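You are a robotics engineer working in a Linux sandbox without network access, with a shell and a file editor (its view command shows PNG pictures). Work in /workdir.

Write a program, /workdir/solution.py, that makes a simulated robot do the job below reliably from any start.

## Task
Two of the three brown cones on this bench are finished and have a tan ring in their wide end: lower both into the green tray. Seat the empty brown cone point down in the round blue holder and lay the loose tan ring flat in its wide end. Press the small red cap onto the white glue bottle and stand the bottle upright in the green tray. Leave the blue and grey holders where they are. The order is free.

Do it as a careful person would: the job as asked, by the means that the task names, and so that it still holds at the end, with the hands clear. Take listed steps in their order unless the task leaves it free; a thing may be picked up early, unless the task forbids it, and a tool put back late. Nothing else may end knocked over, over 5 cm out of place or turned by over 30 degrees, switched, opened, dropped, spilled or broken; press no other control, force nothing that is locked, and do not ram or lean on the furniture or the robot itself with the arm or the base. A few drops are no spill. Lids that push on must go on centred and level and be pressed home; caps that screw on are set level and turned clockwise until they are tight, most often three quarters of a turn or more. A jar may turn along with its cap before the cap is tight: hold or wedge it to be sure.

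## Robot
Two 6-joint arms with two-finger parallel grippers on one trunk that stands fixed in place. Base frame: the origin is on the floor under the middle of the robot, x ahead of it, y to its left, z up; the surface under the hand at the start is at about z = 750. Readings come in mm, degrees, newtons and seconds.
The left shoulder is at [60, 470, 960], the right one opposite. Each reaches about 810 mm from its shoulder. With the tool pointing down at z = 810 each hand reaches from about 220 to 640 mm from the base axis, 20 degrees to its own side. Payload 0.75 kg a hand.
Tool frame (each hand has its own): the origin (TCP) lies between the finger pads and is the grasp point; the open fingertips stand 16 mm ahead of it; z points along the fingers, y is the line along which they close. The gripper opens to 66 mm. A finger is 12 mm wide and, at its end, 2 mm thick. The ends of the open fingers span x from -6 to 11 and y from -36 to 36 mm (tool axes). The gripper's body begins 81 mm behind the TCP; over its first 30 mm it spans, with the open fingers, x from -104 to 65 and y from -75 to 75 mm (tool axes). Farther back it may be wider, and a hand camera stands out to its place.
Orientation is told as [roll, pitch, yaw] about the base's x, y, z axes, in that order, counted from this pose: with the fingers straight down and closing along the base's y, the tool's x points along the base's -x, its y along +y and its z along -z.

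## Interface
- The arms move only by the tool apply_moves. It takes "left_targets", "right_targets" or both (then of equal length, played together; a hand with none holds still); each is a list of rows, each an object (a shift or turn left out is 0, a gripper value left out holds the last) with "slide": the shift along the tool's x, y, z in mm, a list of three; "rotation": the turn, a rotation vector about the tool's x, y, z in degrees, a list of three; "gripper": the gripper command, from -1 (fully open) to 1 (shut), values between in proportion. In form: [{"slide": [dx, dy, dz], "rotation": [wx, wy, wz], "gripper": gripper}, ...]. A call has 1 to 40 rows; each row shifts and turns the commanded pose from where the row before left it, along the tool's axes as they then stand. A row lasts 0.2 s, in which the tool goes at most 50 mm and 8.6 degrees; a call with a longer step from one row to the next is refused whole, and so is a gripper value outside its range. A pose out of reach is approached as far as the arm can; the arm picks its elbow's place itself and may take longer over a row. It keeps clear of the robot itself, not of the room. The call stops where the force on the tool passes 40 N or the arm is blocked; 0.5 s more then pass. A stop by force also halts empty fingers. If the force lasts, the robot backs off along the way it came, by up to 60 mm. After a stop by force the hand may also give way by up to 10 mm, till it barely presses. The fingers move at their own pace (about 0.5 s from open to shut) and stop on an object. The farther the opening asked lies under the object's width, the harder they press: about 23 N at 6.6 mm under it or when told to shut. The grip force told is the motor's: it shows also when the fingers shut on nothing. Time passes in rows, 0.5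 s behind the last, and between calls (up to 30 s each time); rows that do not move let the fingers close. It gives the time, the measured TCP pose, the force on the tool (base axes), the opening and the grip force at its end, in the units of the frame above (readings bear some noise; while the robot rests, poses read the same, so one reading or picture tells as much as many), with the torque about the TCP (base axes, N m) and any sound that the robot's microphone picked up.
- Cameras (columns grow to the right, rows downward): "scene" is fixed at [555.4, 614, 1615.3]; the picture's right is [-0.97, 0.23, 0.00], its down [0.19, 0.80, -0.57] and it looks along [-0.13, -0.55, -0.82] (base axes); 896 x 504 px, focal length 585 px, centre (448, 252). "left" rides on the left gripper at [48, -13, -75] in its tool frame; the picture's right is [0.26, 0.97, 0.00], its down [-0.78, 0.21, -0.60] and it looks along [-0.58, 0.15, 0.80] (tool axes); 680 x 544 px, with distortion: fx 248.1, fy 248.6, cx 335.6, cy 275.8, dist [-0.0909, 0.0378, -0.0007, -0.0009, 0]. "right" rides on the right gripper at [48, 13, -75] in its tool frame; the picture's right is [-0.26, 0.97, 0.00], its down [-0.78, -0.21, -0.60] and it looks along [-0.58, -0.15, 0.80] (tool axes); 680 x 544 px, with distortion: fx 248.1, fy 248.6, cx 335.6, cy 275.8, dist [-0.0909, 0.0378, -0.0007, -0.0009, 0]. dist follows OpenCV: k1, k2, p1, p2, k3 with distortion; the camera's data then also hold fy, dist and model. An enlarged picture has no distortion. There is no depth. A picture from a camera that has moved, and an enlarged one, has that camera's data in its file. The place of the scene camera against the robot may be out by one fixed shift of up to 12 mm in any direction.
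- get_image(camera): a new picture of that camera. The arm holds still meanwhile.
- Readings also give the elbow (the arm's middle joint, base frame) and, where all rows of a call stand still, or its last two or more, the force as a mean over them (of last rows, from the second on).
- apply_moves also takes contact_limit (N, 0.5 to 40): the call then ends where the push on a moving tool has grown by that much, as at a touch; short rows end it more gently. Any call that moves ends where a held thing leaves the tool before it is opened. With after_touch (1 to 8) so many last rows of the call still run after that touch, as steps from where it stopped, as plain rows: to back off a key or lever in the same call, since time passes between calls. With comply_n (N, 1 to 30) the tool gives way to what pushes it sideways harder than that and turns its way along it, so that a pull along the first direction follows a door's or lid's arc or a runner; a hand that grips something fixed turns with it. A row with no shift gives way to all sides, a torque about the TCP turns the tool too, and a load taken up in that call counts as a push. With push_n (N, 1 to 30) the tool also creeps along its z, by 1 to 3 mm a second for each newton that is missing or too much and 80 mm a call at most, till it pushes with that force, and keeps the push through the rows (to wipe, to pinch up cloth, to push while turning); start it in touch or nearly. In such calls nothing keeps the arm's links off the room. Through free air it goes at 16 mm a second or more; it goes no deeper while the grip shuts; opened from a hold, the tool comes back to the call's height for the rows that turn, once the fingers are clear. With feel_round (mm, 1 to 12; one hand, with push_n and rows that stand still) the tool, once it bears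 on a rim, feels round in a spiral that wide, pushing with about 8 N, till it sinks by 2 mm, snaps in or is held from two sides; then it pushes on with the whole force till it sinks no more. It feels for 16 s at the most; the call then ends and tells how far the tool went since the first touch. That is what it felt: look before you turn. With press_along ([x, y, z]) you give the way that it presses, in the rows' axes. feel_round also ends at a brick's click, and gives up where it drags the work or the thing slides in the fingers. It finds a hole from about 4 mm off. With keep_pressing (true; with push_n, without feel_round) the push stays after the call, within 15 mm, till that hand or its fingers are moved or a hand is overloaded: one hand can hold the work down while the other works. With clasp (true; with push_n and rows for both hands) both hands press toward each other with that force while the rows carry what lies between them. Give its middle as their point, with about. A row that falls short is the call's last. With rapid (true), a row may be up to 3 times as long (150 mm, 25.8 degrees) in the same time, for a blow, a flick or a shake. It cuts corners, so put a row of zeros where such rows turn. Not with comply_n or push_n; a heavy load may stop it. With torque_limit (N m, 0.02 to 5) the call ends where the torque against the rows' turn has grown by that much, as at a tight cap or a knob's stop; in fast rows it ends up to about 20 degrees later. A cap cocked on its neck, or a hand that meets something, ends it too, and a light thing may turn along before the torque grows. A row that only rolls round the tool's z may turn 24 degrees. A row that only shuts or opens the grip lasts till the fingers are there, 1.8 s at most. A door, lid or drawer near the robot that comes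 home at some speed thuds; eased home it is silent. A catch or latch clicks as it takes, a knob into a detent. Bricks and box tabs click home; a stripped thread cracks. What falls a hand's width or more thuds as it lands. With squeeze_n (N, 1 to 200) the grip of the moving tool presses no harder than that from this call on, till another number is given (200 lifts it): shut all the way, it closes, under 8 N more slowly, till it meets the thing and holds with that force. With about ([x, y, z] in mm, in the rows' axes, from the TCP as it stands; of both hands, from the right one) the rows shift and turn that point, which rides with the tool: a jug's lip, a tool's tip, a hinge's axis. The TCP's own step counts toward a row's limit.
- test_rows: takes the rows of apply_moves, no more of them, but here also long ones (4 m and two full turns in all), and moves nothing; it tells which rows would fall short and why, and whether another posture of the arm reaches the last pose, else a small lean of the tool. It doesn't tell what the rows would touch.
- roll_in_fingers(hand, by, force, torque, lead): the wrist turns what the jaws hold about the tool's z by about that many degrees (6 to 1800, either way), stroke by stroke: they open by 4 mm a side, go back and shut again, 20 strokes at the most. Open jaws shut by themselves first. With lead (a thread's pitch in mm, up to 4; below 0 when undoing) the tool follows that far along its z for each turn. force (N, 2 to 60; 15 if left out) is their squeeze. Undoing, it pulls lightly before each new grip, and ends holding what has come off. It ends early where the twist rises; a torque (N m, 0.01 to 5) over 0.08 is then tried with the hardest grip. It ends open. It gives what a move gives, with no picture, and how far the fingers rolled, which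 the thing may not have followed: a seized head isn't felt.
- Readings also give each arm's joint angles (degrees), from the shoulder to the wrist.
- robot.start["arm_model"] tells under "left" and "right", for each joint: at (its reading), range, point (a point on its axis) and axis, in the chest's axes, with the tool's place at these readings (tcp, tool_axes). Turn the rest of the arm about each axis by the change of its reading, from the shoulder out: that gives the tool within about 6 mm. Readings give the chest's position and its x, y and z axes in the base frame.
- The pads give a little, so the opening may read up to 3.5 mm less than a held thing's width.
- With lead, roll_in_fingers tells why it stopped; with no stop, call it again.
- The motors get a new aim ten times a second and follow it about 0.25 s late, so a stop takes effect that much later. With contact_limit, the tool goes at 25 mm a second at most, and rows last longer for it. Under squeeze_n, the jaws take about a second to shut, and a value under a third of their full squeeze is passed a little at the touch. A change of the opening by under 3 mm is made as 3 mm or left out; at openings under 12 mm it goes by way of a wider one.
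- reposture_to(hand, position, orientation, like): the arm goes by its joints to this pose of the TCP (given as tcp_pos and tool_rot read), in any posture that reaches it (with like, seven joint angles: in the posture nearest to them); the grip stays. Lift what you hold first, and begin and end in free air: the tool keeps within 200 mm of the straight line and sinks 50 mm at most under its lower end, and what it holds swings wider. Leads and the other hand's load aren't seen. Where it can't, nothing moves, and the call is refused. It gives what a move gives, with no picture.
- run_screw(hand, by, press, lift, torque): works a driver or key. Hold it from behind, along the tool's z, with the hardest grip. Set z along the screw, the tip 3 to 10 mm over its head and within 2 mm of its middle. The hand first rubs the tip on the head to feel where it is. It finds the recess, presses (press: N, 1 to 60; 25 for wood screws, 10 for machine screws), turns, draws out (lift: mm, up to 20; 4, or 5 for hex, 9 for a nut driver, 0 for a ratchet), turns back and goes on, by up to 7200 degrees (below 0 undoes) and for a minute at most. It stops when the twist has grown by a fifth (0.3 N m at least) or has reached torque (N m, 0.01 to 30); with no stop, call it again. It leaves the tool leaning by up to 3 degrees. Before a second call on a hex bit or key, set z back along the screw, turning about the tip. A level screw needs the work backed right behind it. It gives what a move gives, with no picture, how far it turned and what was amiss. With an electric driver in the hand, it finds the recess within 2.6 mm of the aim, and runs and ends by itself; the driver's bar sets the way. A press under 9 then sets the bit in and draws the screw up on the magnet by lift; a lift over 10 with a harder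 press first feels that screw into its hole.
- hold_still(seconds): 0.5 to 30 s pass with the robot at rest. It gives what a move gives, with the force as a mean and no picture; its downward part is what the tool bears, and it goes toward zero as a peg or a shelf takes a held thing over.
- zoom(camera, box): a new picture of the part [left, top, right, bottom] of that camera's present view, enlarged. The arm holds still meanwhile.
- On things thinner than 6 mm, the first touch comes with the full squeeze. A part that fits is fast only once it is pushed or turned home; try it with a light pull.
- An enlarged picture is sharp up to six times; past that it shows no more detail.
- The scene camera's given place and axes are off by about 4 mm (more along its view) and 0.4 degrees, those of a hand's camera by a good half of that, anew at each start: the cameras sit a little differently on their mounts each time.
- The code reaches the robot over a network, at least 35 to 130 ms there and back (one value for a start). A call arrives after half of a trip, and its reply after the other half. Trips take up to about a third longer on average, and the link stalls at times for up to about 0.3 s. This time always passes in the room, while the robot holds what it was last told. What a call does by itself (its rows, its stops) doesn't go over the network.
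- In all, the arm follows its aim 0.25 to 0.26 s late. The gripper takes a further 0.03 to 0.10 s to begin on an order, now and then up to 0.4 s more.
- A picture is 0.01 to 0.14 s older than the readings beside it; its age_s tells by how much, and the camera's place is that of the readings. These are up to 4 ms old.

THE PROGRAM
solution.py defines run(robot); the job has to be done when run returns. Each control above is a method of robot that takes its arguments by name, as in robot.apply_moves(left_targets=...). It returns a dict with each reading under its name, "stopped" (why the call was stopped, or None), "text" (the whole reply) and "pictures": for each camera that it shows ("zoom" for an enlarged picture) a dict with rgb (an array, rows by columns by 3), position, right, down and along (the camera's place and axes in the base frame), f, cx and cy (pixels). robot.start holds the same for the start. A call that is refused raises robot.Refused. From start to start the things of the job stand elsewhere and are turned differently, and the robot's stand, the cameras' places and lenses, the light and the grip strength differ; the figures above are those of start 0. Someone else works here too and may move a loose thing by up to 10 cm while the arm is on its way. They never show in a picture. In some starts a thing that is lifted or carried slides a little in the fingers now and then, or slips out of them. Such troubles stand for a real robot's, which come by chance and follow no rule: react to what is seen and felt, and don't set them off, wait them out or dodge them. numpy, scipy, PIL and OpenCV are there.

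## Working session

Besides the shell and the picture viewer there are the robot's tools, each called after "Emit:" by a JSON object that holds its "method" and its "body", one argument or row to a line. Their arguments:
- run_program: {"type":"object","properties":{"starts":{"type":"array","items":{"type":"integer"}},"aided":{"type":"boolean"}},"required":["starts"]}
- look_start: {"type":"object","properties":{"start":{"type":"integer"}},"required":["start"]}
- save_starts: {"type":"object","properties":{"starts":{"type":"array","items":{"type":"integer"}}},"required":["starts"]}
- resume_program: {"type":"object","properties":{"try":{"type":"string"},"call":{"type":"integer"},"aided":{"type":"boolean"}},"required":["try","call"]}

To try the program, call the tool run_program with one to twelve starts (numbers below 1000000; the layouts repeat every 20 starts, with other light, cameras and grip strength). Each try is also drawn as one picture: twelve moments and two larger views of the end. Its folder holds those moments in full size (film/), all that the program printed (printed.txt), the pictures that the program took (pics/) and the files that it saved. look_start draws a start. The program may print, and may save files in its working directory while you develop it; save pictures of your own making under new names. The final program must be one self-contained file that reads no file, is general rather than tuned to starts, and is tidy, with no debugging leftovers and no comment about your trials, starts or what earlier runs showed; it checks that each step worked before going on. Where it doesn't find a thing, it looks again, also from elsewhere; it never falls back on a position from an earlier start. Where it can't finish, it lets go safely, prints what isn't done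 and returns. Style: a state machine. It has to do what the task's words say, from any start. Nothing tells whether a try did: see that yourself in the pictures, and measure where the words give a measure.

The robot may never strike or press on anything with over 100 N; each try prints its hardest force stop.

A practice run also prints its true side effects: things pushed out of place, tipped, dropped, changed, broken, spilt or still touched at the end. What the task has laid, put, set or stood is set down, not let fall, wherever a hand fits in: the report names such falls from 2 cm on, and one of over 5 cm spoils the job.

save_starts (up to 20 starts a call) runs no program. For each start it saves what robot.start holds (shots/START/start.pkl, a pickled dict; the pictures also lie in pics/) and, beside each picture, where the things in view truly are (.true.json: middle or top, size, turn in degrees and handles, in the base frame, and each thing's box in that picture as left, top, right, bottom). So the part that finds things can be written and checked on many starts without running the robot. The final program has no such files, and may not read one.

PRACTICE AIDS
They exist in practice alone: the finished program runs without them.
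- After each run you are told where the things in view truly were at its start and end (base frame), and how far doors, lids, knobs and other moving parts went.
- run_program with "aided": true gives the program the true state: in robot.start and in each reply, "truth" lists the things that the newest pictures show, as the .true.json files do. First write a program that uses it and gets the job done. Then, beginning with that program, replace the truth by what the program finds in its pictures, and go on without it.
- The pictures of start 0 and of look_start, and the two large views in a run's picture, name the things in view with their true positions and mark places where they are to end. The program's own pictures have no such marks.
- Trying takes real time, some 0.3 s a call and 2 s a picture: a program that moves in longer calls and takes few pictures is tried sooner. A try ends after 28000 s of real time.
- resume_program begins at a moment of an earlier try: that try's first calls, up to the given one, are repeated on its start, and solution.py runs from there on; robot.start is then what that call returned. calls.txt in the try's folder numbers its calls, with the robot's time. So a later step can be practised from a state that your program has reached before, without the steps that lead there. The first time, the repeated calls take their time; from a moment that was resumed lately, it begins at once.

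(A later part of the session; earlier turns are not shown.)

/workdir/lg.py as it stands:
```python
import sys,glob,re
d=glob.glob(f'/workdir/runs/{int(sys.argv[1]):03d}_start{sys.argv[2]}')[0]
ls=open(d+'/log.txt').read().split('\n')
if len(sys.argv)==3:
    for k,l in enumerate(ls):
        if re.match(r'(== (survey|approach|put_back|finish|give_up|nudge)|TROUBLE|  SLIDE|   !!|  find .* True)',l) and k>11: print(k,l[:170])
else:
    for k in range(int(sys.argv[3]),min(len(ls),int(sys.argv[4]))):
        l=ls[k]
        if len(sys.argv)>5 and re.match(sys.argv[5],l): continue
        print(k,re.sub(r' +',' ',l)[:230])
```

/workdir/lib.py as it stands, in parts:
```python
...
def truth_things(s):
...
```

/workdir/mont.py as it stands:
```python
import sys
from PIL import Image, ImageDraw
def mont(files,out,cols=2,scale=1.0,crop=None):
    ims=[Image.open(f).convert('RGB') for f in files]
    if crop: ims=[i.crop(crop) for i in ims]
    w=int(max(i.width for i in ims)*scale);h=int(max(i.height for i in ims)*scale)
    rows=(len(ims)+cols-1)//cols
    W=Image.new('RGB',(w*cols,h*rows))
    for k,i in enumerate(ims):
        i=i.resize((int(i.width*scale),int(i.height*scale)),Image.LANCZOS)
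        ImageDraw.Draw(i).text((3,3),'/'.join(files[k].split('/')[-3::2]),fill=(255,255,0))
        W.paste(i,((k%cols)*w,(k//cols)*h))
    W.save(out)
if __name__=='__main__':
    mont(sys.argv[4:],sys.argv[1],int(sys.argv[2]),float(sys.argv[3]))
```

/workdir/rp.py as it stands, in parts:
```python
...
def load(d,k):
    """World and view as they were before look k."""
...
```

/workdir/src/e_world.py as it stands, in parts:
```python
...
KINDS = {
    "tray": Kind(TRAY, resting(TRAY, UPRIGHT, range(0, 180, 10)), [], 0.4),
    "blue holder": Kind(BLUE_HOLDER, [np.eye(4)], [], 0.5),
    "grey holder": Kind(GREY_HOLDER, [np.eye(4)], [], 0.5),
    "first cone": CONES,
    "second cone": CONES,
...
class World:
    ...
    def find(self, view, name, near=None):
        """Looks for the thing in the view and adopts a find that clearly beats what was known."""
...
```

View /workdir/runs/024_start61/film.png

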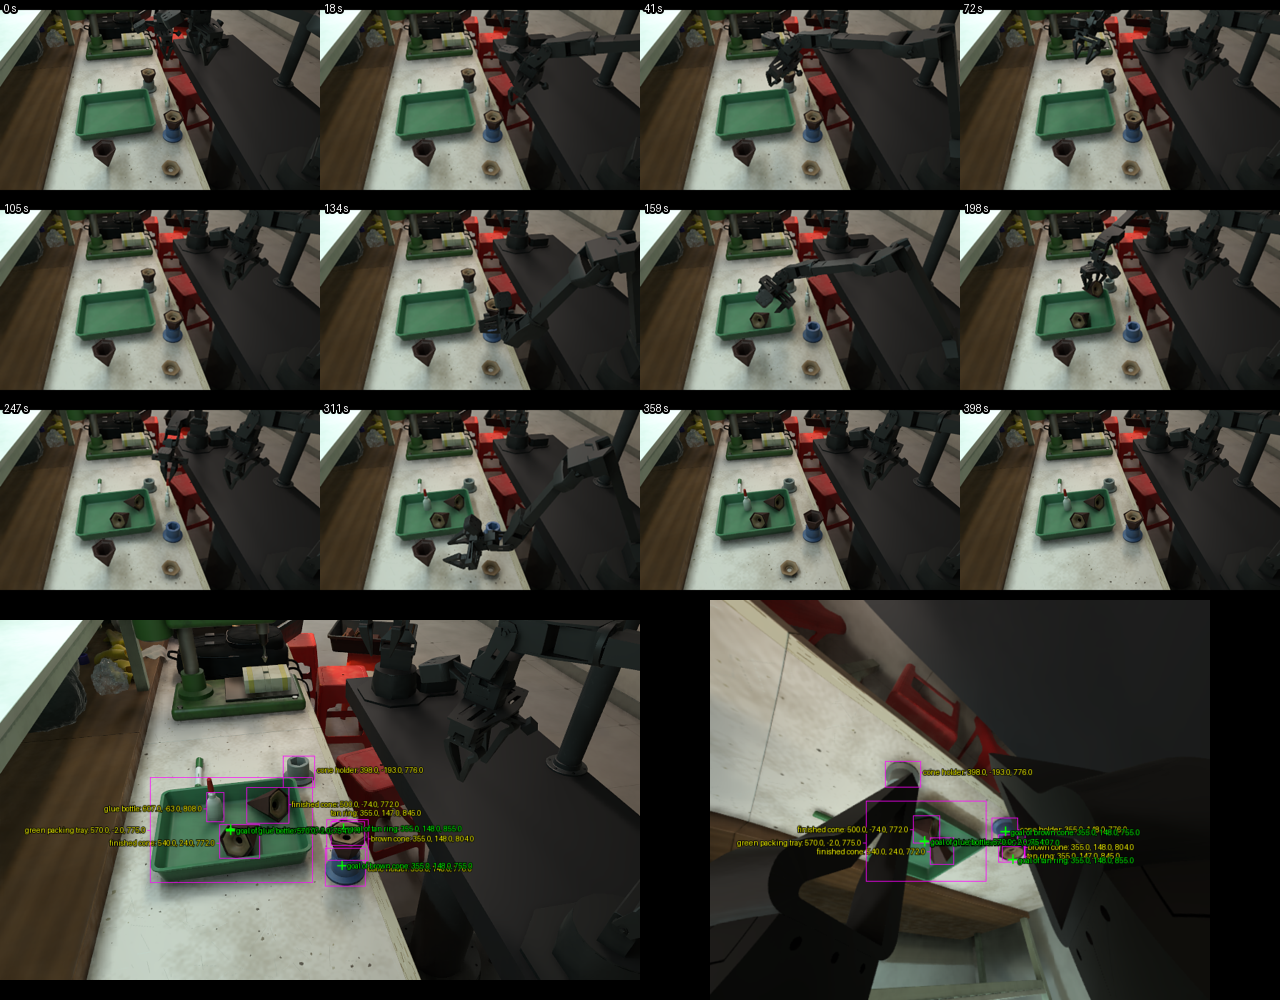

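```bash
cd /workdir && python lg.py 024 61 1 90 | cut -c1-220
```

```text
1  look 1 scene 0.0s 
2  find tray True 0.4s 0.53 [532.4 10.5 776.2] 
3  find blue holder True 0.1s 0.77 [353.9 154.8 775. ] 
4  find grey holder True 0.4s 0.62 [ 397.4 -178.2 775. ] 
5  find first cone True 0.2s 0.90 [353.5 154.5 802.6] 
6  find second cone True 0.2s 0.90 [ 397.1 -182.1 802.5] 
7  find empty cone True 0.3s 0.90 [606.5 252.5 798.7] 
8  find ring True 0.4s 0.89 [397.4 308.8 757.6] 
9  find cap True 0.3s 0.88 [ 282.8 -526.6 766.8] 
10  find bottle True 0.6s 0.78 [333.6 -32.9 804. ] 
11  find bottle False 0.6s
12  look 2 left 1.1s tray 0.7 0.51 | blue 0.7 0.98 | ring 1.0 0.82 | bott 0.6 0.12 | firs 0.7 0.81 | empt 0.2 0.75 
13  find tray False 0.2s
14  find blue holder False 0.0s
15  find grey holder False 0.2s
16  find first cone False 0.0s
17  find second cone False 0.0s
18  find empty cone False 0.0s
19  find ring False 0.4s
20  find cap False 0.1s
21  find bottle True 3.2s 0.55 [ 694.4 -501. 761. ] 
22  find bottle False 0.4s
23  look 3 right 1.0s tray 0.8 0.27 | blue 0.7 0.92 | grey 0.7 0.74 | bott 0.8 0.14 | seco 0.7 0.92 | empt 0.2 0.26 
24  find tray True 0.3s 0.85 [565.7 2.4 775.7] 
25  find grey holder False 0.2s
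26  find second cone False 0.0s
27  find cap False 0.1s
28  find bottle True 4.0s 0.54 [768.3 247.1 761. ] 
29  look 4 scene 0.1s tray 1.0 0.79 | blue 0.7 0.97 | grey 0.5 0.61 | firs 0.6 0.98 | empt 0.5 0.64 
30  find tray False 0.1s
31  find cap False 0.1s
32  find bottle False 0.4s
33  find bottle False 0.5s
34  look 5 left 0.8s tray 0.8 0.26 | grey 0.5 0.50 | bott 1.0 0.21 | seco 0.5 0.96 | empt 0.5 0.92 
35  find tray True 0.2s 0.65 [564.1 5.5 776.7] 
36  find cap False 0.1s
37  find bottle False 3.6s
38  look 6 scene 0.0s 
39  find tray False 0.0s
40  find cap False 0.0s
41  find bottle False 1.0s
42  find cap False 0.9s
43  look 7 right 1.0s grey 0.2 0.85 | cap 1.0 0.02 
44  find tray False 0.2s
45  find cap False 3.5s
46  find bottle True 1.5s 0.57 [ 758.6 -504.2 761. ] 
47  look 8 scene 0.0s 
48  find tray False 0.0s
49  find cap False 0.2s
50  find bottle False 0.2s
51  find bottle False 0.5s
52  look 9 right 0.5s bott 1.0 0.13 
53  find tray False 0.1s
54  find cap False 0.4s
55  find bottle False 0.6s
56  look 10 scene 0.1s tray 1.0 0.75 | blue 0.2 0.99 | grey 0.5 0.62 | empt 0.5 0.72 
57  find tray False 0.2s
58  find cap False 0.6s
59  find bottle False 2.2s
60  look 11 right 0.1s tray 0.6 0.52 | empt 0.7 0.90 
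61  find cap False 1.4s
62  find bottle False 2.6s
63  look 12 scene 0.1s tray 0.3 0.71 | grey 0.6 0.65 | seco 0.7 0.98 
64  find cap False 0.8s
65  find bottle True 1.6s 0.60 [332.2 -34.9 804. ] 
66  look 13 right 0.1s grey 0.8 0.83 | seco 0.6 0.77 
67  find cap False 2.0s
68  find bottle False 0.4s
69  look 14 scene 0.1s tray 0.6 0.90 | blue 0.6 0.96 | grey 0.6 0.70 | bott 1.0 0.60 | firs 0.7 0.96 | seco 0.5 1.00 
70  find cap False 0.7s
71  find bottle False 0.3s
72  find bottle False 0.7s
73  look 15 right 1.0s tray 0.8 0.74 | blue 0.5 0.91 | grey 0.7 0.62 | bott 1.0 0.24 | firs 0.4 1.00 | seco 0.7 1.00 | empt 1.0 0.64 
74  find cap True 0.1s 0.90 [347.5 76.6 766.8] 
75  find bottle True 2.9s 0.55 [770.8 233.2 761. ] 
76  look 16 scene 0.1s tray 0.6 0.95 | blue 0.8 0.98 | grey 0.4 0.61 | firs 0.7 0.96 | empt 0.4 0.80 
77  find cap False 0.0s
78  find bottle True 0.3s 0.67 [332.4 -35.5 804. ] 
79  look 17 left 0.2s tray 0.8 0.66 | blue 0.6 0.99 | grey 0.4 0.89 | ring 0.2 0.86 | cap 1.0 0.96 | bott 0.7 0.33 | firs 0.8 0.75 | seco 0.4 0.98 | empt 1.0 0.70 
80  find cap False 0.0s
81  find bottle False 0.7s
82  look 18 scene 0.1s tray 0.7 0.93 | blue 0.8 0.98 | grey 0.6 0.64 | bott 1.0 0.64 | firs 0.7 0.96 | seco 0.2 1.00 | empt 0.3 0.64 
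83  find bottle False 0.4s
84  look 19 right 0.2s tray 0.9 0.85 | blue 0.8 1.00 | grey 0.2 0.66 | cap 1.0 0.98 | bott 1.0 0.58 | firs 0.2 1.00 | seco 0.3 0.99 | empt 1.0 0.83 
85  find bottle False 0.6s
86 == choose None call 38 t 108.6 real 185
87  way first cone left 6.4 [-11. 27. 133. 89. -68. -18.]
88 == approach first cone call 38 t 108.6 real 186
89  grip 66.0 -> 66.0 0.1
```

```bash
cd /workdir && cat src/c_vision.py
```

```text
# ---------------------------------------------------------------- vision

# For log(red / green), log(blue / green) and log brightness, all against the bench top: the range
# of each colour, and how far outside it the likeness has fallen to a half.
COLOURS = {
    "brown": ((0.16, 0.45, 0.10), (-0.30, 0.08, 0.15), (-3.2, -0.9, 0.35)),
    "tan": ((0.10, 0.30, 0.06), (-0.45, -0.14, 0.06), (-1.9, -0.1, 0.3)),
    "blue": ((-0.60, -0.17, 0.10), (0.24, 0.70, 0.10), (-2.2, -0.2, 0.4)),
    "green": ((-0.90, -0.30, 0.14), (-0.42, -0.08, 0.10), (-0.45, 0.1, 0.5)),
    "red": ((0.75, 2.00, 0.25), (-0.45, 0.15, 0.20), (-3.4, -0.6, 0.4)),
    "grey": ((-0.17, 0.00, 0.08), (-0.04, 0.12, 0.06), (-1.6, -0.25, 0.3)),
    "white": ((-0.20, 0.05, 0.15), (-0.10, 0.12, 0.10), (-1.1, 0.3, 0.3)),
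    "bench": ((-0.12, 0.17, 0.03), (-0.17, 0.12, 0.03), (-1.1, 0.8, 0.12)),
    "black": ((-0.30, 0.12, 0.06), (-0.25, 0.45, 0.06), (-5.0, -1.1, 0.2)),
}
PALE = {"white": 0.08, "grey": 0.12}
GRAZING = 0.22


def sample(image, uv):
    uv = np.asarray(uv, np.float32)
    flat = uv.reshape(len(uv), -1, 2)
    values = cv2.remap(image, flat, None, cv2.INTER_LINEAR, borderMode=cv2.BORDER_REPLICATE)
    return values.reshape(uv.shape[:-1] + image.shape[2:])


def bench_colour(rgb):
    """The colour of the pale bench top, which fills much of any overview."""
    pixels = cv2.blur(rgb, (5, 5))[::3, ::3].reshape(-1, 3).astype(float) + 1
    tint = np.log(pixels / pixels[:, 1:2])
    pale = ((np.abs(tint[:, 0]) < 0.2) & (np.abs(tint[:, 2] + 0.08) < 0.25)
            & (pixels[:, 1] > 90) & (pixels.max(1) < 235))
    if pale.sum() < 200:
        return np.array([160.0, 165.0, 150.0])
    return np.exp(np.median(tint[pale], axis=0)) * np.percentile(pixels[pale, 1], 60)


def camera_pose(picture):
    axes = np.c_[picture["right"], picture["down"], picture["along"]]
    return pose(picture["position"], Rotation.from_matrix(axes).as_matrix())


class View:
    """A picture and the camera that took it. Blinds are things that only hide others."""

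    def __init__(self, picture, camera, white, blinds, viewpoint):
        self.camera, self.blinds, self.viewpoint = camera, blinds, viewpoint
        self.f = np.array([picture["f"], picture.get("fy", picture["f"])])
        self.c = np.array([picture["cx"], picture["cy"]])
        self.dist = np.array(picture.get("dist", np.zeros(5)), float)
        self.rgb = picture["rgb"]
        self.size = np.array(self.rgb.shape[1::-1])
        balanced = (cv2.GaussianBlur(self.rgb.astype(np.float32), (0, 0), 0.7) + 1.5) / white.astype(np.float32)
        self.tone = np.sqrt(balanced)
        logs = np.log(balanced)
        self.features = (logs[..., 0] - logs[..., 1], logs[..., 2] - logs[..., 1], logs[..., 1])
        self.maps = {}

    def likeness(self, colour, blur=0):
        """For each pixel, from 0 to 1, how well it fits the colour."""
        if (colour, blur) not in self.maps:
            if blur:
                result = cv2.GaussianBlur(self.likeness(colour), (0, 0), blur)
            else:
                result = 1 / (1 + sum(((value - np.clip(value, low, high)) / soft) ** 2
                                      for value, (low, high, soft) in zip(self.features, COLOURS[colour])))
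                if colour in PALE:
                    result *= np.clip(0.15 + self.coolness / PALE[colour], 0, 1)
            self.maps[colour, blur] = result
        return self.maps[colour, blur]

    def coolness(self):
        """How much bluer each pixel is than the bench around it; this tells pale things from the bench."""
        cool, pale = self.features[1] - 0.5 * self.features[0], self.likeness("bench")
        sums = [cv2.blur(cv2.blur(image, (121, 121)), (121, 121)) for image in (cool * pale, pale)]
        overall = (cool * pale).sum() / (pale.sum() + 1)
        return cv2.GaussianBlur(cool, (0, 0), 0.8) - (sums[0] + 0.2 * overall) / (sums[1] + 0.2)

    def project(self, points):
        """Pixels of the points, and which of them lie in the picture."""
        q = apply(inverse(self.camera.T), points)
        x, y = (q[..., k] / np.maximum(q[..., 2], 1.0) for k in (0, 1))
        r2 = x * x + y * y
        k1, k2, p1, p2 = self.dist[:4]
        near = np.minimum(r2, 3.0)
        radial = 1 + k1 * near + k2 * near ** 2
        u = (x * radial + 2 * p1 * x * y + p2 * (r2 + 2 * x * x)) * self.f[0] + self.c[0]
        v = (y * radial + 2 * p2 * x * y + p1 * (r2 + 2 * y * y)) * self.f[1] + self.c[1]
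        inside = (q[..., 2] > 10) & (r2 < 3.0) & (u > 3) & (v > 3) & (u < self.size[0] - 4) & (v < self.size[1] - 4)
        return np.stack([u, v], -1), inside

    def pixel(self, point):
        """The size of a pixel at the point, in mm."""
        return np.linalg.norm(point - self.camera.position, axis=-1) / self.f[0]

    def hidden(self, points, things, colour=None):
        """Which points lie behind one of the things, or in front of one of this colour."""
        eye, hidden = self.camera.position, np.zeros(len(points), bool)
        rays = unit(points - eye)
        for thing in things:
            way = thing.middle - eye
            if (way @ way - np.maximum(rays @ way, 0) ** 2 < thing.shape.radius ** 2).any():
                back = inverse(thing.T)
                limit = np.inf if thing.shape.colour == colour else 1.0
                hidden |= thing.shape.hides(apply(back, eye), apply(back, points), limit)
        return hidden

    def covers(self, thing):
        way = apply(inverse(self.camera.T), thing.middle)
        return (np.abs(way[:2]) - 1.6 * thing.shape.radius < 0.6 * self.size / self.f * way[2]).all()


def spread(ends, out, spacing):
    """Evenly spaced points on the edges, each with its edge's outward direction."""
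    reach = np.r_[0, np.cumsum(np.linalg.norm(ends[:, 1] - ends[:, 0], axis=1))]
    n = int(np.clip(reach[-1] / spacing, 8, 160))
    at = (np.arange(n) + 0.5) * reach[-1] / n
    k = np.searchsorted(reach, at) - 1
    t = ((at - reach[k]) / (reach[k + 1] - reach[k]))[:, None]
    return ends[k, 0] * (1 - t) + ends[k, 1] * t, out[k]


def silhouette(shape, eye, spacing):
    """Points on the edges that bound the shape and its hole, with directions off the shape."""
    points, outs = [np.zeros((0, 3))], [np.zeros((0, 3))]
    for part in shape.outlined:
        ends, out = part.outline(eye)
        if len(ends):
            p, out = spread(ends, out, spacing)
            free = np.ones(len(p), bool)
            for other in shape.outlined:
                if other is not part:
                    free &= np.isinf(other.entry(eye, p + 0.3 * out - eye))
            points.append(p[free])
            outs.append(out[free])
    for rim, other in zip(shape.hole, shape.hole[::-1]):
        ends = np.stack([rim, np.roll(rim, -1, axis=0)], axis=1)
        out = unit(np.cross(ends[:, 0] - eye, ends[:, 1] - eye))
        out *= np.sign(((rim.mean(0) - rim) * out).sum(1))[:, None]
        p, out = spread(ends, out, spacing / 2)
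        across = eye + (p - eye) * (other[0, 2] - eye[2]) / (rim[0, 2] - eye[2] + 1e-9)
        free = np.linalg.norm(across[:, :2], axis=1) < np.linalg.norm(other[0, :2])
        points.append(p[free])
        outs.append(out[free])
    return np.vstack(points), np.vstack(outs)


class Outline:
    """Points on a thing's outline that the view should show, given what else is there."""

    def __init__(self, view, thing, others=()):
        self.view, self.colour = view, thing.shape.colour
        self.eye, T = view.camera.position, thing.T
        points, outs = silhouette(thing.shape, apply(inverse(T), self.eye), max(2.5 * view.pixel(thing.middle), 1.0))
        self.total = max(len(points), 1)
        points, outs = apply(T, points), outs @ T[:3, :3].T
        keep = view.project(points)[1]
        if thing.shape is TRAY:
            keep &= unit(self.eye - points)[:, 2] > GRAZING
        margin = 2.0 * view.pixel(points[keep])[:, None] * outs[keep]
        probes = np.vstack([points[keep] + margin, points[keep] - margin])
        keep[keep] = ~view.hidden(probes, [o for o in others if o is not thing], self.colour).reshape(2, -1).any(0)
        self.points, outs = points[keep], outs[keep]
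        self.count = len(self.points)
        uv = view.project(self.points + 0.1 * np.eye(4, 3)[:, None])[0]
        self.uv, self.slope = uv[3], np.moveaxis(uv[:3] - uv[3], 0, -1) / 0.1
        along = np.einsum("nij,nj->ni", self.slope, np.cross(outs, self.points - self.eye))
        normal = unit(along[:, ::-1] * [1, -1])
        self.normal = normal * np.sign(np.einsum("ni,nij,nj->n", normal, self.slope, outs))[:, None]
        self.pixels_per_mm = np.linalg.norm(np.einsum("ni,nij->nj", self.normal, self.slope), axis=1)

    def flow(self):
        """How each point moves in the picture with a small nudge about the base's origin."""
        return np.concatenate([self.slope, np.radians(np.cross(self.points[:, None], self.slope))], axis=2)

    def measure(self, reach):
        """How far outward the true edge lies at each point, and how sure that is."""
        offsets = np.arange(-reach - 3, reach + 3.1, 0.5)
        uv = self.uv[:, None] + offsets[:, None] * self.normal[:, None]
        sideways = self.normal[:, None, ::-1] * [1, -1]
        tone = sum(sample(self.view.tone, uv + k * sideways) for k in (-1, 0, 1)) / 3
        like = sum(sample(self.view.likeness(self.colour), uv + k * sideways) for k in (-1, 0, 1)) / 3
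        step = np.linalg.norm(tone[:, 7:-5] - tone[:, 5:-7], axis=-1)
        inner = np.maximum(like[:, 3:-11], like[:, 1:-13])
        outer = np.minimum(like[:, 11:-3], like[:, 13:-1])
        if self.colour in PALE:
            step = np.hypot(step, 0.05 * np.maximum(like[:, 5:-7] - like[:, 7:-5], 0))
            fitting, faint = (0.2 + 0.8 * inner) * (1 - 0.5 * outer), 0.015
        else:
            fitting, faint = np.minimum(2 * inner, 1) * np.clip(1.85 - 1.7 * outer / inner, 0.1, 1), 0.04
        offsets, before, at, after = offsets[7:-7], step[:, :-2], step[:, 1:-1], step[:, 2:]
        worth = fitting * at ** 2 / (at ** 2 + faint ** 2) * (at >= before) * (at > after)
        liking = worth * (at + 0.02) ** 0.3 * np.exp(-0.5 * (offsets / reach) ** 2)
        peaks = offsets + 0.5 * np.clip(0.5 * (after - before) / np.maximum(2 * at - before - after, 1e-6), -0.5, 0.5)
        best = np.arange(self.count), liking.argmax(1)
        return peaks[best], worth[best]

    def agreement(self):
        """From 0 to 1, how well the picture bears the outline out."""
        if self.count < 8:
            return 0.0
        offset, worth = self.measure(4)
        return float(np.mean(np.minimum(1.5 * worth, 1) * np.exp(-(offset / (1 + 0.5 * self.pixels_per_mm)) ** 4)))


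class Fit:
    """Corrects a belief so that the outlines of some things meet the edges in one view."""

    def __init__(self, belief, view, things, others):
        self.belief, self.view, self.things = belief, view, list(things)
        self.others = self.things + [o for o in others if o not in self.things] + view.blinds
        self.before = [(owner, dict(vars(owner))) for owner in belief.spans]
        self.root = np.linalg.cholesky(belief.covariance)
        self.moved = np.zeros(len(self.root))
        self.remaining = np.eye(len(self.root))

    def outlines(self):
        """Each outline in sight, with how its points move for each unit of the belief's doubt."""
        camera = self.belief.levers(self.view.camera)
        for thing in self.things:
            outline = Outline(self.view, thing, self.others)
            if outline.count >= 8:
                yield outline, outline.flow() @ ((self.belief.levers(thing) - camera) @ self.root)

    def step(self, step):
        self.moved += step
        self.belief.correct(self.root @ step)

    def search(self):
        """Lays the outlines roughly on their colours, where the doubt is too wide for edges."""
        found = [(o, flow, slice(None, None, max(1, o.count // 36))) for o, flow in self.outlines()
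                 if o.colour != "black"]
        if not found:
            return
        flows = np.vstack([np.vstack(flow[some]) for _, flow, some in found])
        sizes, ways = np.linalg.svd(flows / np.sqrt(len(flows) / 2), full_matrices=False)[1:]
        ways, random = ways[:6], np.random.default_rng(0)
        mean, scatter = np.zeros(6), 1.2 * np.eye(6)
        for blur in (8, 5, 3, 2, 2):
            if sizes[0] < max(blur, 3):
                continue
            tries = mean + random.standard_normal((800, 6)) @ scatter.T
            tries[0] = mean
            score = -0.01 * ((tries + ways @ self.moved) ** 2).sum(1)
            for outline, flow, some in found:
                uv = outline.uv[some] + np.moveaxis(flow[some] @ ways.T @ tries.T, -1, 0)
                like, depth = self.view.likeness(outline.colour, blur), 0.8 * blur * outline.normal[some]
                contrast = sample(like, uv - depth) - sample(like, uv + depth)
                score += contrast.mean(1) * min(1.0, outline.count / 40)
            best = tries[np.argsort(-score)[:32]]
            mean = best[:8].mean(0)
            scatter = 1.2 * np.linalg.cholesky(np.cov(best.T) + 1e-4 * np.eye(6))
        self.step(mean @ ways)

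    def refine(self, reaches=(10, 6, 4, 3)):
        """Robust least squares. Each outline may also swell and shift a little, as no model is exact."""
        n = len(self.moved)
        for reach in reaches:
            found = list(self.outlines())
            if not found:
                break
            rows, offsets, worths, noises = [], [], [], []
            for k, (outline, flow) in enumerate(found):
                noise = 0.4 + 0.2 * outline.pixels_per_mm
                own = np.zeros((outline.count, len(found), 3))
                own[:, k] = noise[:, None] * np.c_[np.ones(outline.count), 0.5 * outline.normal]
                rows.append(np.c_[np.einsum("ni,nij->nj", outline.normal, flow), own.reshape(outline.count, -1)])
                offset, worth = outline.measure(reach)
                offsets.append(offset)
                worths.append(worth * min(1.0, 20.0 / outline.count))
                noises.append(noise)
            J, offset, worth, noise = (np.concatenate(x) for x in (rows, offsets, worths, noises))
            step, moved = np.zeros(J.shape[1]), np.r_[self.moved, np.zeros(3 * len(found))]
            for width in (reach, reach / 2, reach / 3, reach / 4):
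                weight = worth / noise ** 2 / (1 + ((offset - J @ step) / np.maximum(width, noise)) ** 2) ** 2
                information = J.T @ (J * weight[:, None]) + np.eye(len(step))
                step = np.linalg.solve(information, J.T @ (weight * offset) - moved)
            self.remaining = np.linalg.inv(information)[:n, :n]
            self.step(step[:n])
        for thing in self.things:
            outline = Outline(self.view, thing, self.others)
            thing.seen, thing.quality = outline.count / outline.total, outline.agreement()
        for rider in self.things:
            if rider.carrier in self.things and rider.seen > 0.3:
                rider.carrier.quality += max(rider.quality - rider.carrier.quality, 0) / 2

    def keep(self):
        covariance = self.root @ self.remaining @ self.root.T
        self.belief.covariance = (covariance + covariance.T) / 2 + 1e-9 * np.eye(len(covariance))

    def undo(self):
        for owner, state in self.before:
            vars(owner).update(state, **{key: vars(owner)[key] for key in ("seen", "quality") if key in state})


def unexplained(view, colour, others):
    """The colour's likeness, without what known things account for."""
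    like = view.likeness(colour) ** (1 if colour in PALE else 2)
    for other in others:
        if other.shape is not TRAY and (other.shape.colour == colour or colour in ("tan", "white")):
            for part in other.shape.parts:
                uv, inside = view.project(apply(other.T, part.points))
                if inside.any():
                    corners = np.clip(uv, -5000, 5000).round().astype(np.int32)
                    cv2.fillConvexPoly(like, cv2.convexHull(corners), 0.0)
    return like


def hunches(view, thing, others, rests, low, high):
    """Poses, best first, at which the thing's outline would fall on edges of its colour."""
    shape = thing.shape
    step = max(2.5, shape.radius / 15)
    grid = step * (box(range(20), range(20), (9.5,)) - 9.5)
    half, top = 10 * step + shape.radius / 2, max(apply(rest, shape.points)[:, 2].max() for rest in rests)
    corners = box((-half, half), (-half, half), (0, top))
    like = unexplained(view, shape.colour, others)
    found, blurred = [], {}
    for x, y in itertools.product(*(np.arange(a + 10 * step, b + 10 * step, 20 * step) for a, b in zip(low, high))):
        anchor = np.array([x, y, BENCH_Z])
        uv, inside = view.project(anchor + np.r_[corners, grid[::21]])
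        if not inside.any():
            continue
        (left, top), (right, bottom) = np.clip([uv.min(0), uv.max(0)], 0, view.size).astype(int)
        if like[top:bottom, left:right].sum() * view.pixel(anchor) ** 2 < 0.1 * shape.radius ** 2:
            continue
        blur = int(np.clip(round(0.5 * step / view.pixel(anchor)), 1, 8))
        if blur not in blurred:
            blurred[blur] = cv2.GaussianBlur(like, (0, 0), 0.8 * blur)
        for rest in rests:
            outline = Outline(view, thing.at(shifted(rest, anchor)))
            if outline.count < 8:
                continue
            some = slice(None, None, max(1, outline.count // 28))
            uv, inside = view.project(outline.points[some] + grid[:, None])
            inner, outer = (sample(blurred[blur], uv + side * blur * outline.normal[some]) for side in (-1.3, 1.3))
            score = ((inner - outer) * inside).mean(1) * np.sqrt(outline.count / outline.total)
            found.append((score.max(), shifted(rest, anchor + grid[score.argmax()])))
    best = []
    for score, T in sorted(found, key=lambda item: -item[0]):
        alike = sum(np.linalg.norm(apply(T, shape.centre) - apply(B, shape.centre)) < shape.radius / 2 for B in best)
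        if score > 0.08 and alike < 4 and len(best) < 12:
            best.append(T)
    return best


def merit(thing):
    return thing.quality * min(1.0, 0.4 + thing.seen) * (thing.seen > 0.2)


def astray(thing):
    return thing.seen > 0.15 and thing.quality < 0.28


def try_out(view, trial, slack, others, riders=(), search=False):
    """Fits a trial pose, along with what rides on the thing, without changing what is believed."""
    belief = Belief()
    belief.restart(trial, slack)
    copies = [Thing(rider.name, rider.shape, rider.local, trial) for rider in riders]
    fit = Fit(belief, view, [trial] + copies, others)
    if search:
        fit.search()
    fit.refine((6, 4, 3))
    return trial


def grounded(view, thing, others):
    """Whether the view shows bench or tray around the thing, as opposed to the room beyond."""
    points = loop(thing.shape.radius + 12, BENCH_Z) + thing.middle * [1, 1, 0]
    uv, inside = view.project(points)
    inside &= ~view.hidden(points, others + view.blinds + [thing])
    ground = np.maximum(*(sample(view.likeness(colour), uv) for colour in ("bench", "green")))
    return inside.sum() < 6 or ground[inside].mean() > 0.45


def detect(view, thing, riders, others, rests, low, high):
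    """The thing at poses that fit the view, between two corners of the bench.

    If something rides on it, that is looked for instead, as it stands out better.
    """
    mark, offset = (riders[0], riders[0].local) if riders else (thing, np.eye(4))
    rests = [shifted(rest @ offset, -apply(rest @ offset, mark.centre) * [1, 1, 0]) for rest in rests]
    slack = [0.15 * thing.shape.radius + 3] * 2 + [2, 0.5, 0.5, 12]
    for T in hunches(view, mark, others, rests, low, high):
        trial = try_out(view, thing.at(T @ inverse(offset)), slack, others, riders)
        if (low < trial.middle[:2]).all() and (trial.middle[:2] < high).all() and grounded(view, trial, others):
            yield trial
```

```bash
cd /workdir && cat am.py; python am.py 024 61 1 2 3 5 15 17 2>&1 | tail -3
```

```text
import sys,glob
from mont import mont
d=glob.glob(f'/workdir/runs/{int(sys.argv[1]):03d}_start{sys.argv[2]}')[0]; ks=[int(k) for k in sys.argv[5:]]
fs=[f'{d}/a{k:03d}.jpg' for k in ks] or sorted(glob.glob(d+'/a*.jpg'))
from PIL import Image, ImageDraw
ims=[Image.open(f) for f in fs]; cols=int(sys.argv[3]); sc=float(sys.argv[4]); w,h=int(680*sc),int(430*sc)
W=Image.new('RGB',(w*cols,h*((len(ims)+cols-1)//cols)))
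for k,(f,i) in enumerate(zip(fs,ims)):
    i=i.crop((0,0,680,430)) if i.width==680 else i.crop((50,0,847,504))
    i=i.resize((w,h),Image.LANCZOS); ImageDraw.Draw(i).text((3,3),f[-7:-4],fill=(255,255,0)); W.paste(i,((k%cols)*w,(k//cols)*h))
W.save('/workdir/pics/m.png')
```

```bash
cd /workdir && python am.py 024 61 2 1.0 1 2 3 5 15 17
```

```text
(no output)
```

View /workdir/pics/m.png

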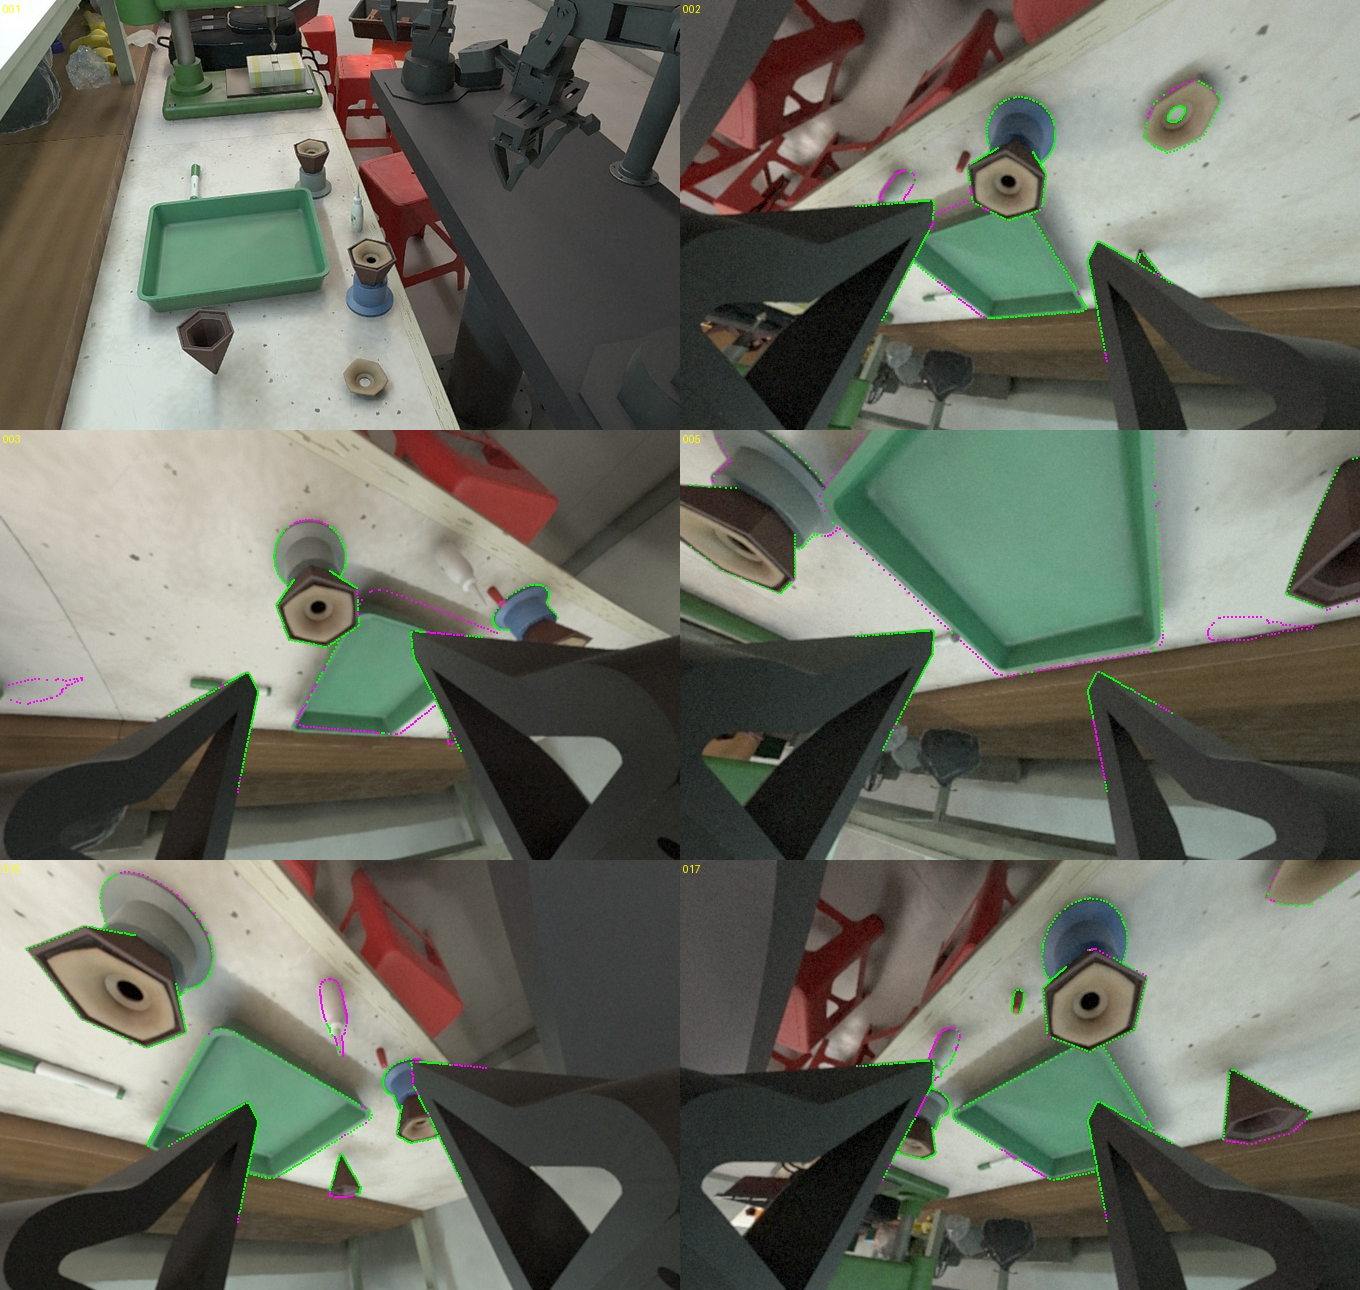

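```bash
cd /workdir && cat rp.py; cat d2.py; ls shots | wc -l; cat ed.py
```

```text
from lib import *
import types,copy
class FakeRobot:
    Refused=Exception
    def __init__(s): s.start=pickle.load(open('/workdir/shots/0/start.pkl','rb'))
_W={}
def whites(d):
    if d not in _W:
        _W[d]={c:bench_colour(np.ascontiguousarray(cv2.imread(f'{d}/pics/000_{c}.png')[...,::-1])) for c in ('scene','left','right')}
    return _W[d]
_BASE=[]
def load(d,k):
    """World and view as they were before look k."""
    st=pickle.load(open(f'{d}/s{k:03d}.pkl','rb'))
    if not _BASE: _BASE.append(FakeRobot())
    w=World.__new__(World); w.robot=_BASE[0]; w.belief=Belief(); w.things={}; w.sounds=[]; w.viewpoints=set()
    w.arms={h:Arm(w.robot,h,Belief(),w.sounds) for h in ('left','right')}
    w.scene=Body(st['scene']); w.white=whites(d)
    for h,a in w.arms.items():
        x=st['arms'][h]; a.belief=w.belief; a.q=x['q']; a.errors=x['errors']; a.opening=x['opening']; a.T=a.true(a.q); a.camera.local=x['camera']
    for n,x in st['things'].items():
        t=w.things[n]=Thing(n,KINDS[n].shape,x['local']); t.witnesses=dict(x.get('wit') or {}) or x.get('wit') or {'a':x.get('trust',0),'b':x.get('trust',0)}
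    def ref(r): return None if r is None else w.scene if r[0]=='scene' else w.arms[r[1]].camera if r[0]=='camera' else w.arms[r[1]] if r[0]=='arm' else w.things[r[1]]
    for n,x in st['things'].items(): w.things[n].carrier=ref(x['carrier'])
    for h,a in w.arms.items(): a.held=w.things.get(st['arms'][h]['held'])
    w.belief.covariance=st['cov']; w.belief.spans={ref(o):slice(a,b) for o,a,b in st['spans']}
    pic=dict(st['meta']); pic['rgb']=np.ascontiguousarray(cv2.imread(f'{d}/s{k:03d}.png')[...,::-1])
    return w,w.view(st['cam'],pic),st
TN={'brown':('finished cone','brown cone'),'tan':('tan ring',),'red':('glue bottle cap',),'white':('glue bottle',),'green':('green packing tray',),'blue':('cone holder',),'grey':('cone holder',)}
def errors(w,st):
    """error of each thing against the truth, less the common offset"""
    e={}
    for n,t in w.things.items():
        c=[x for x in st['truth'] or [] if x['name'] in TN[t.shape.colour] and 'centre' in x]
        if c:
            x=min(c,key=lambda x:np.linalg.norm(t.middle-x['centre'])); e[n]=t.middle-x['centre']
    if not e: return e
    good=[v for v in e.values() if np.linalg.norm(v)<25]
    m=np.median(good,axis=0) if good else 0
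    return {n:v-m for n,v in e.items()}
def looks(pattern):
    for d in sorted(sum((glob.glob('/workdir/runs/'+p) for p in pattern.split(',')),[])):
        for f in sorted(glob.glob(d+'/s[0-9]*.pkl')): yield d,int(f[-7:-4])
def advance(w,d,k):
    """The view of look k, with the arms moved on but the belief kept."""
    st=pickle.load(open(f'{d}/s{k:03d}.pkl','rb'))
    for h,a in w.arms.items():
        x=st['arms'][h]; a.take_pose(a.read(x['q']),x['q']); a.opening=x['opening']
    pic=dict(st['meta']); pic['rgb']=np.ascontiguousarray(cv2.imread(f'{d}/s{k:03d}.png')[...,::-1])
    return w.view(st['cam'],pic),st
from lib import *
class Fake:
    class Refused(Exception): pass
    def __init__(s,start): s.start=start
ims=[]
for s in [int(a) for a in sys.argv[1:]] or (0,3,4,7,8,12,13,14,16,19):
    d=f'runs/007_start{s}/'; log=pickle.load(open(d+'log.pkl','rb')); st=pickle.load(open(f'shots/{s}/start.pkl','rb')); tr=truth_things(s)
    w=World(Fake(st)); files=[f[:-4] for f in sorted(glob.glob(d+'pics/*.png'))[3:]]
    log.insert(1,('scene',log[0][1],None)); print('start',s)
    doubt=lambda:[n for n in KINDS if n not in w.things or w.things[n].trust<1]
    for k,(f,(cam,state,_)) in enumerate(zip(files,log)):
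        if k==1: continue
        t0=time.time()
        for h,a in w.arms.items(): a.note(state[h])
        v=w.view(cam,loadpic(f)); D=doubt(); w.look(v); t1=time.time()
        got=[n for n in KINDS if n in D+doubt() and w.find(v,n)]
        l='  %-5s %.1f'%(cam,time.time()-t1)
        for n,t in w.things.items():
            e=min([np.linalg.norm((t.position-x.position)[:2]) for x in tr.values() if x.shape is t.shape],default=-1)
            l+='|%s %.1f %.2f %.1f%s%s'%(n[:2],t.seen,t.quality,t.trust,'*'*(n in got),' !%d'%e if e>20 else '')
        print(l); ims.append(draw(v,list(w.things.values())))
tile(ims[:6],3,'pics/m.png',0.6)
20
def sub(f,a,b,n=1):
    f='/workdir/'+f; s=open(f).read(); assert s.count(a)==n,(f,a,s.count(a)); open(f,'w').write(s.replace(a,b))
def cut(f,a,b,new):
    f='/workdir/'+f; s=open(f).read(); i=s.index(a); j=s.index(b,i) if b else len(s); open(f,'w').write(s[:i]+new+s[j:])
```

```bash
cd /workdir && cat lib.py | head -40; cat > t40.py <<'E'
"""first scene picture of all logged runs: what is found where"""
from rp import *
import multiprocessing as mp
def one(d):
    s=int(d.split('start')[1])%20
    try: w,v,st=load(d,1)
    except Exception as e: return None
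    tr=truth_things(s); out=[]
    w.overview=v
    for n in KINDS:
        w.find(v,n)
    for n in KINDS:
        t=w.things.get(n)
        if not t: out.append('%s-'%n[:4]); continue
        e=min([np.linalg.norm((t.middle-x.middle)[:2]) for x in tr.values() if x.shape is t.shape],default=-1)
        if e>28: out.append('%s!%d(%.2f)'%(n[:4],e,t.trust))
    return d.split('/')[-1],out
ds=sorted(d for d in glob.glob('/workdir/runs/0[12]*_start*') if os.path.exists(d+'/s001.pkl') and int(d.split('/')[-1][:3])>=int(sys.argv[1]))
with mp.Pool(8) as p:
    r=[x for x in p.map(one,ds) if x]
print(len(r))
for d,o in r:
    if o: print(d,*o)
E
nproc; timeout 550 python t40.py 16
```

```text
import os
os.environ['OPENBLAS_NUM_THREADS']='1'; os.environ['OMP_NUM_THREADS']='1'
import glob,json,pickle,time,sys
for _f in sorted(glob.glob('/workdir/src/[a-y]_*.py')):
    exec(compile(open(_f).read(),_f,'exec'))
np.set_printoptions(precision=2,suppress=True,linewidth=190)
def loadpic(p):
    c=json.load(open(p+'.json')); c['rgb']=np.ascontiguousarray(cv2.imread(p+'.png')[...,::-1]); return c
def draw(view,things,others=(),s=1):
    im=cv2.resize((255*(view.rgb/255.)**0.7).astype(np.uint8),None,fx=s,fy=s,interpolation=cv2.INTER_CUBIC)
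    for t in things:
        o=Outline(view,t,list(things)+list(others)+view.blinds)
        if o.count<1: continue
        off,w=o.measure(4)
        for uv,d,ww in zip(o.uv,off,w):
            col=(0,255,0) if ww>0.4 and abs(d)<1.5 else (255,0,255)
            x,y=np.round((uv+0.5)*s-0.5).astype(int); im[max(y,0):y+2,max(x,0):x+2]=col
    return im
def truth_things(s):
    th={}
    for c in ['scene','left','right']:
        for t in json.load(open(f'/workdir/shots/{s%20}/pics/000_{c}.true.json'))['things']:
            th[(t['name'],tuple(t.get('centre',t.get('top'))))]=t
    out={}; by=[t['top'][1] for t in th.values() if t['name']=='blue cone holder'][0]
    for t in th.values():
        if 'centre' not in t: continue
        n={'finished cone':('cone',CONE),'brown cone':('empty cone',CONE),'green packing tray':('tray',TRAY),'tan ring':('ring',RING),'glue bottle':('bottle',BOTTLE),'glue bottle cap':('cap',CAP)}.get(t['name'])
        if n is None: continue
        T=pose([*t['centre'][:2],t['foot_top_z'][0]],rot_z(t['yaw'])); name=n[0]
        if name=='cone':
            h='blue' if t['centre'][1]==by else 'grey'; name='first cone' if h=='blue' else 'second cone'
            out[h+' holder']=Thing(h+' holder',BLUE_HOLDER if h=='blue' else GREY_HOLDER,pose([*t['centre'][:2],750]))
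        out[name]=Thing(name,n[1],T)
    return out
def tile(ims,cols,path,scale=1):
    if scale!=1: ims=[cv2.resize(i,None,fx=scale,fy=scale,interpolation=cv2.INTER_AREA) for i in ims]
    h=max(i.shape[0] for i in ims);w=max(i.shape[1] for i in ims)
    W=np.zeros((h*((len(ims)+cols-1)//cols),w*cols,3),np.uint8)
    for k,i in enumerate(ims): W[(k//cols)*h:(k//cols)*h+i.shape[0],(k%cols)*w:(k%cols)*w+i.shape[1]]=i
    cv2.imwrite(path,W[...,::-1])
2
78
017_start1000 cap- bott-
017_start1002 cap-
017_start1045 cap-
017_start1129 tray-
018_start1092 cap-
018_start1184 cap-
018_start1258 bott-
019_start1258 bott-
019_start1281 bott!256(0.56)
019_start1302 bott-
020_start31 cap-
020_start32 cap-
020_start34 cap-
020_start36 tray!77(0.48) bott-
020_start37 tray!41(0.63)
020_start40 bott!324(0.46)
020_start41 cap-
020_start42 cap-
020_start43 cap!279(0.75)
022_start12 cap!612(0.80)
022_start19 tray!50(0.64) cap-
023_start1354 cap-
023_start1373 cap-
023_start1385 cap-
023_start1404 cap-
024_start56 cap-
024_start61 tray!38(0.53) cap!600(0.88)
```

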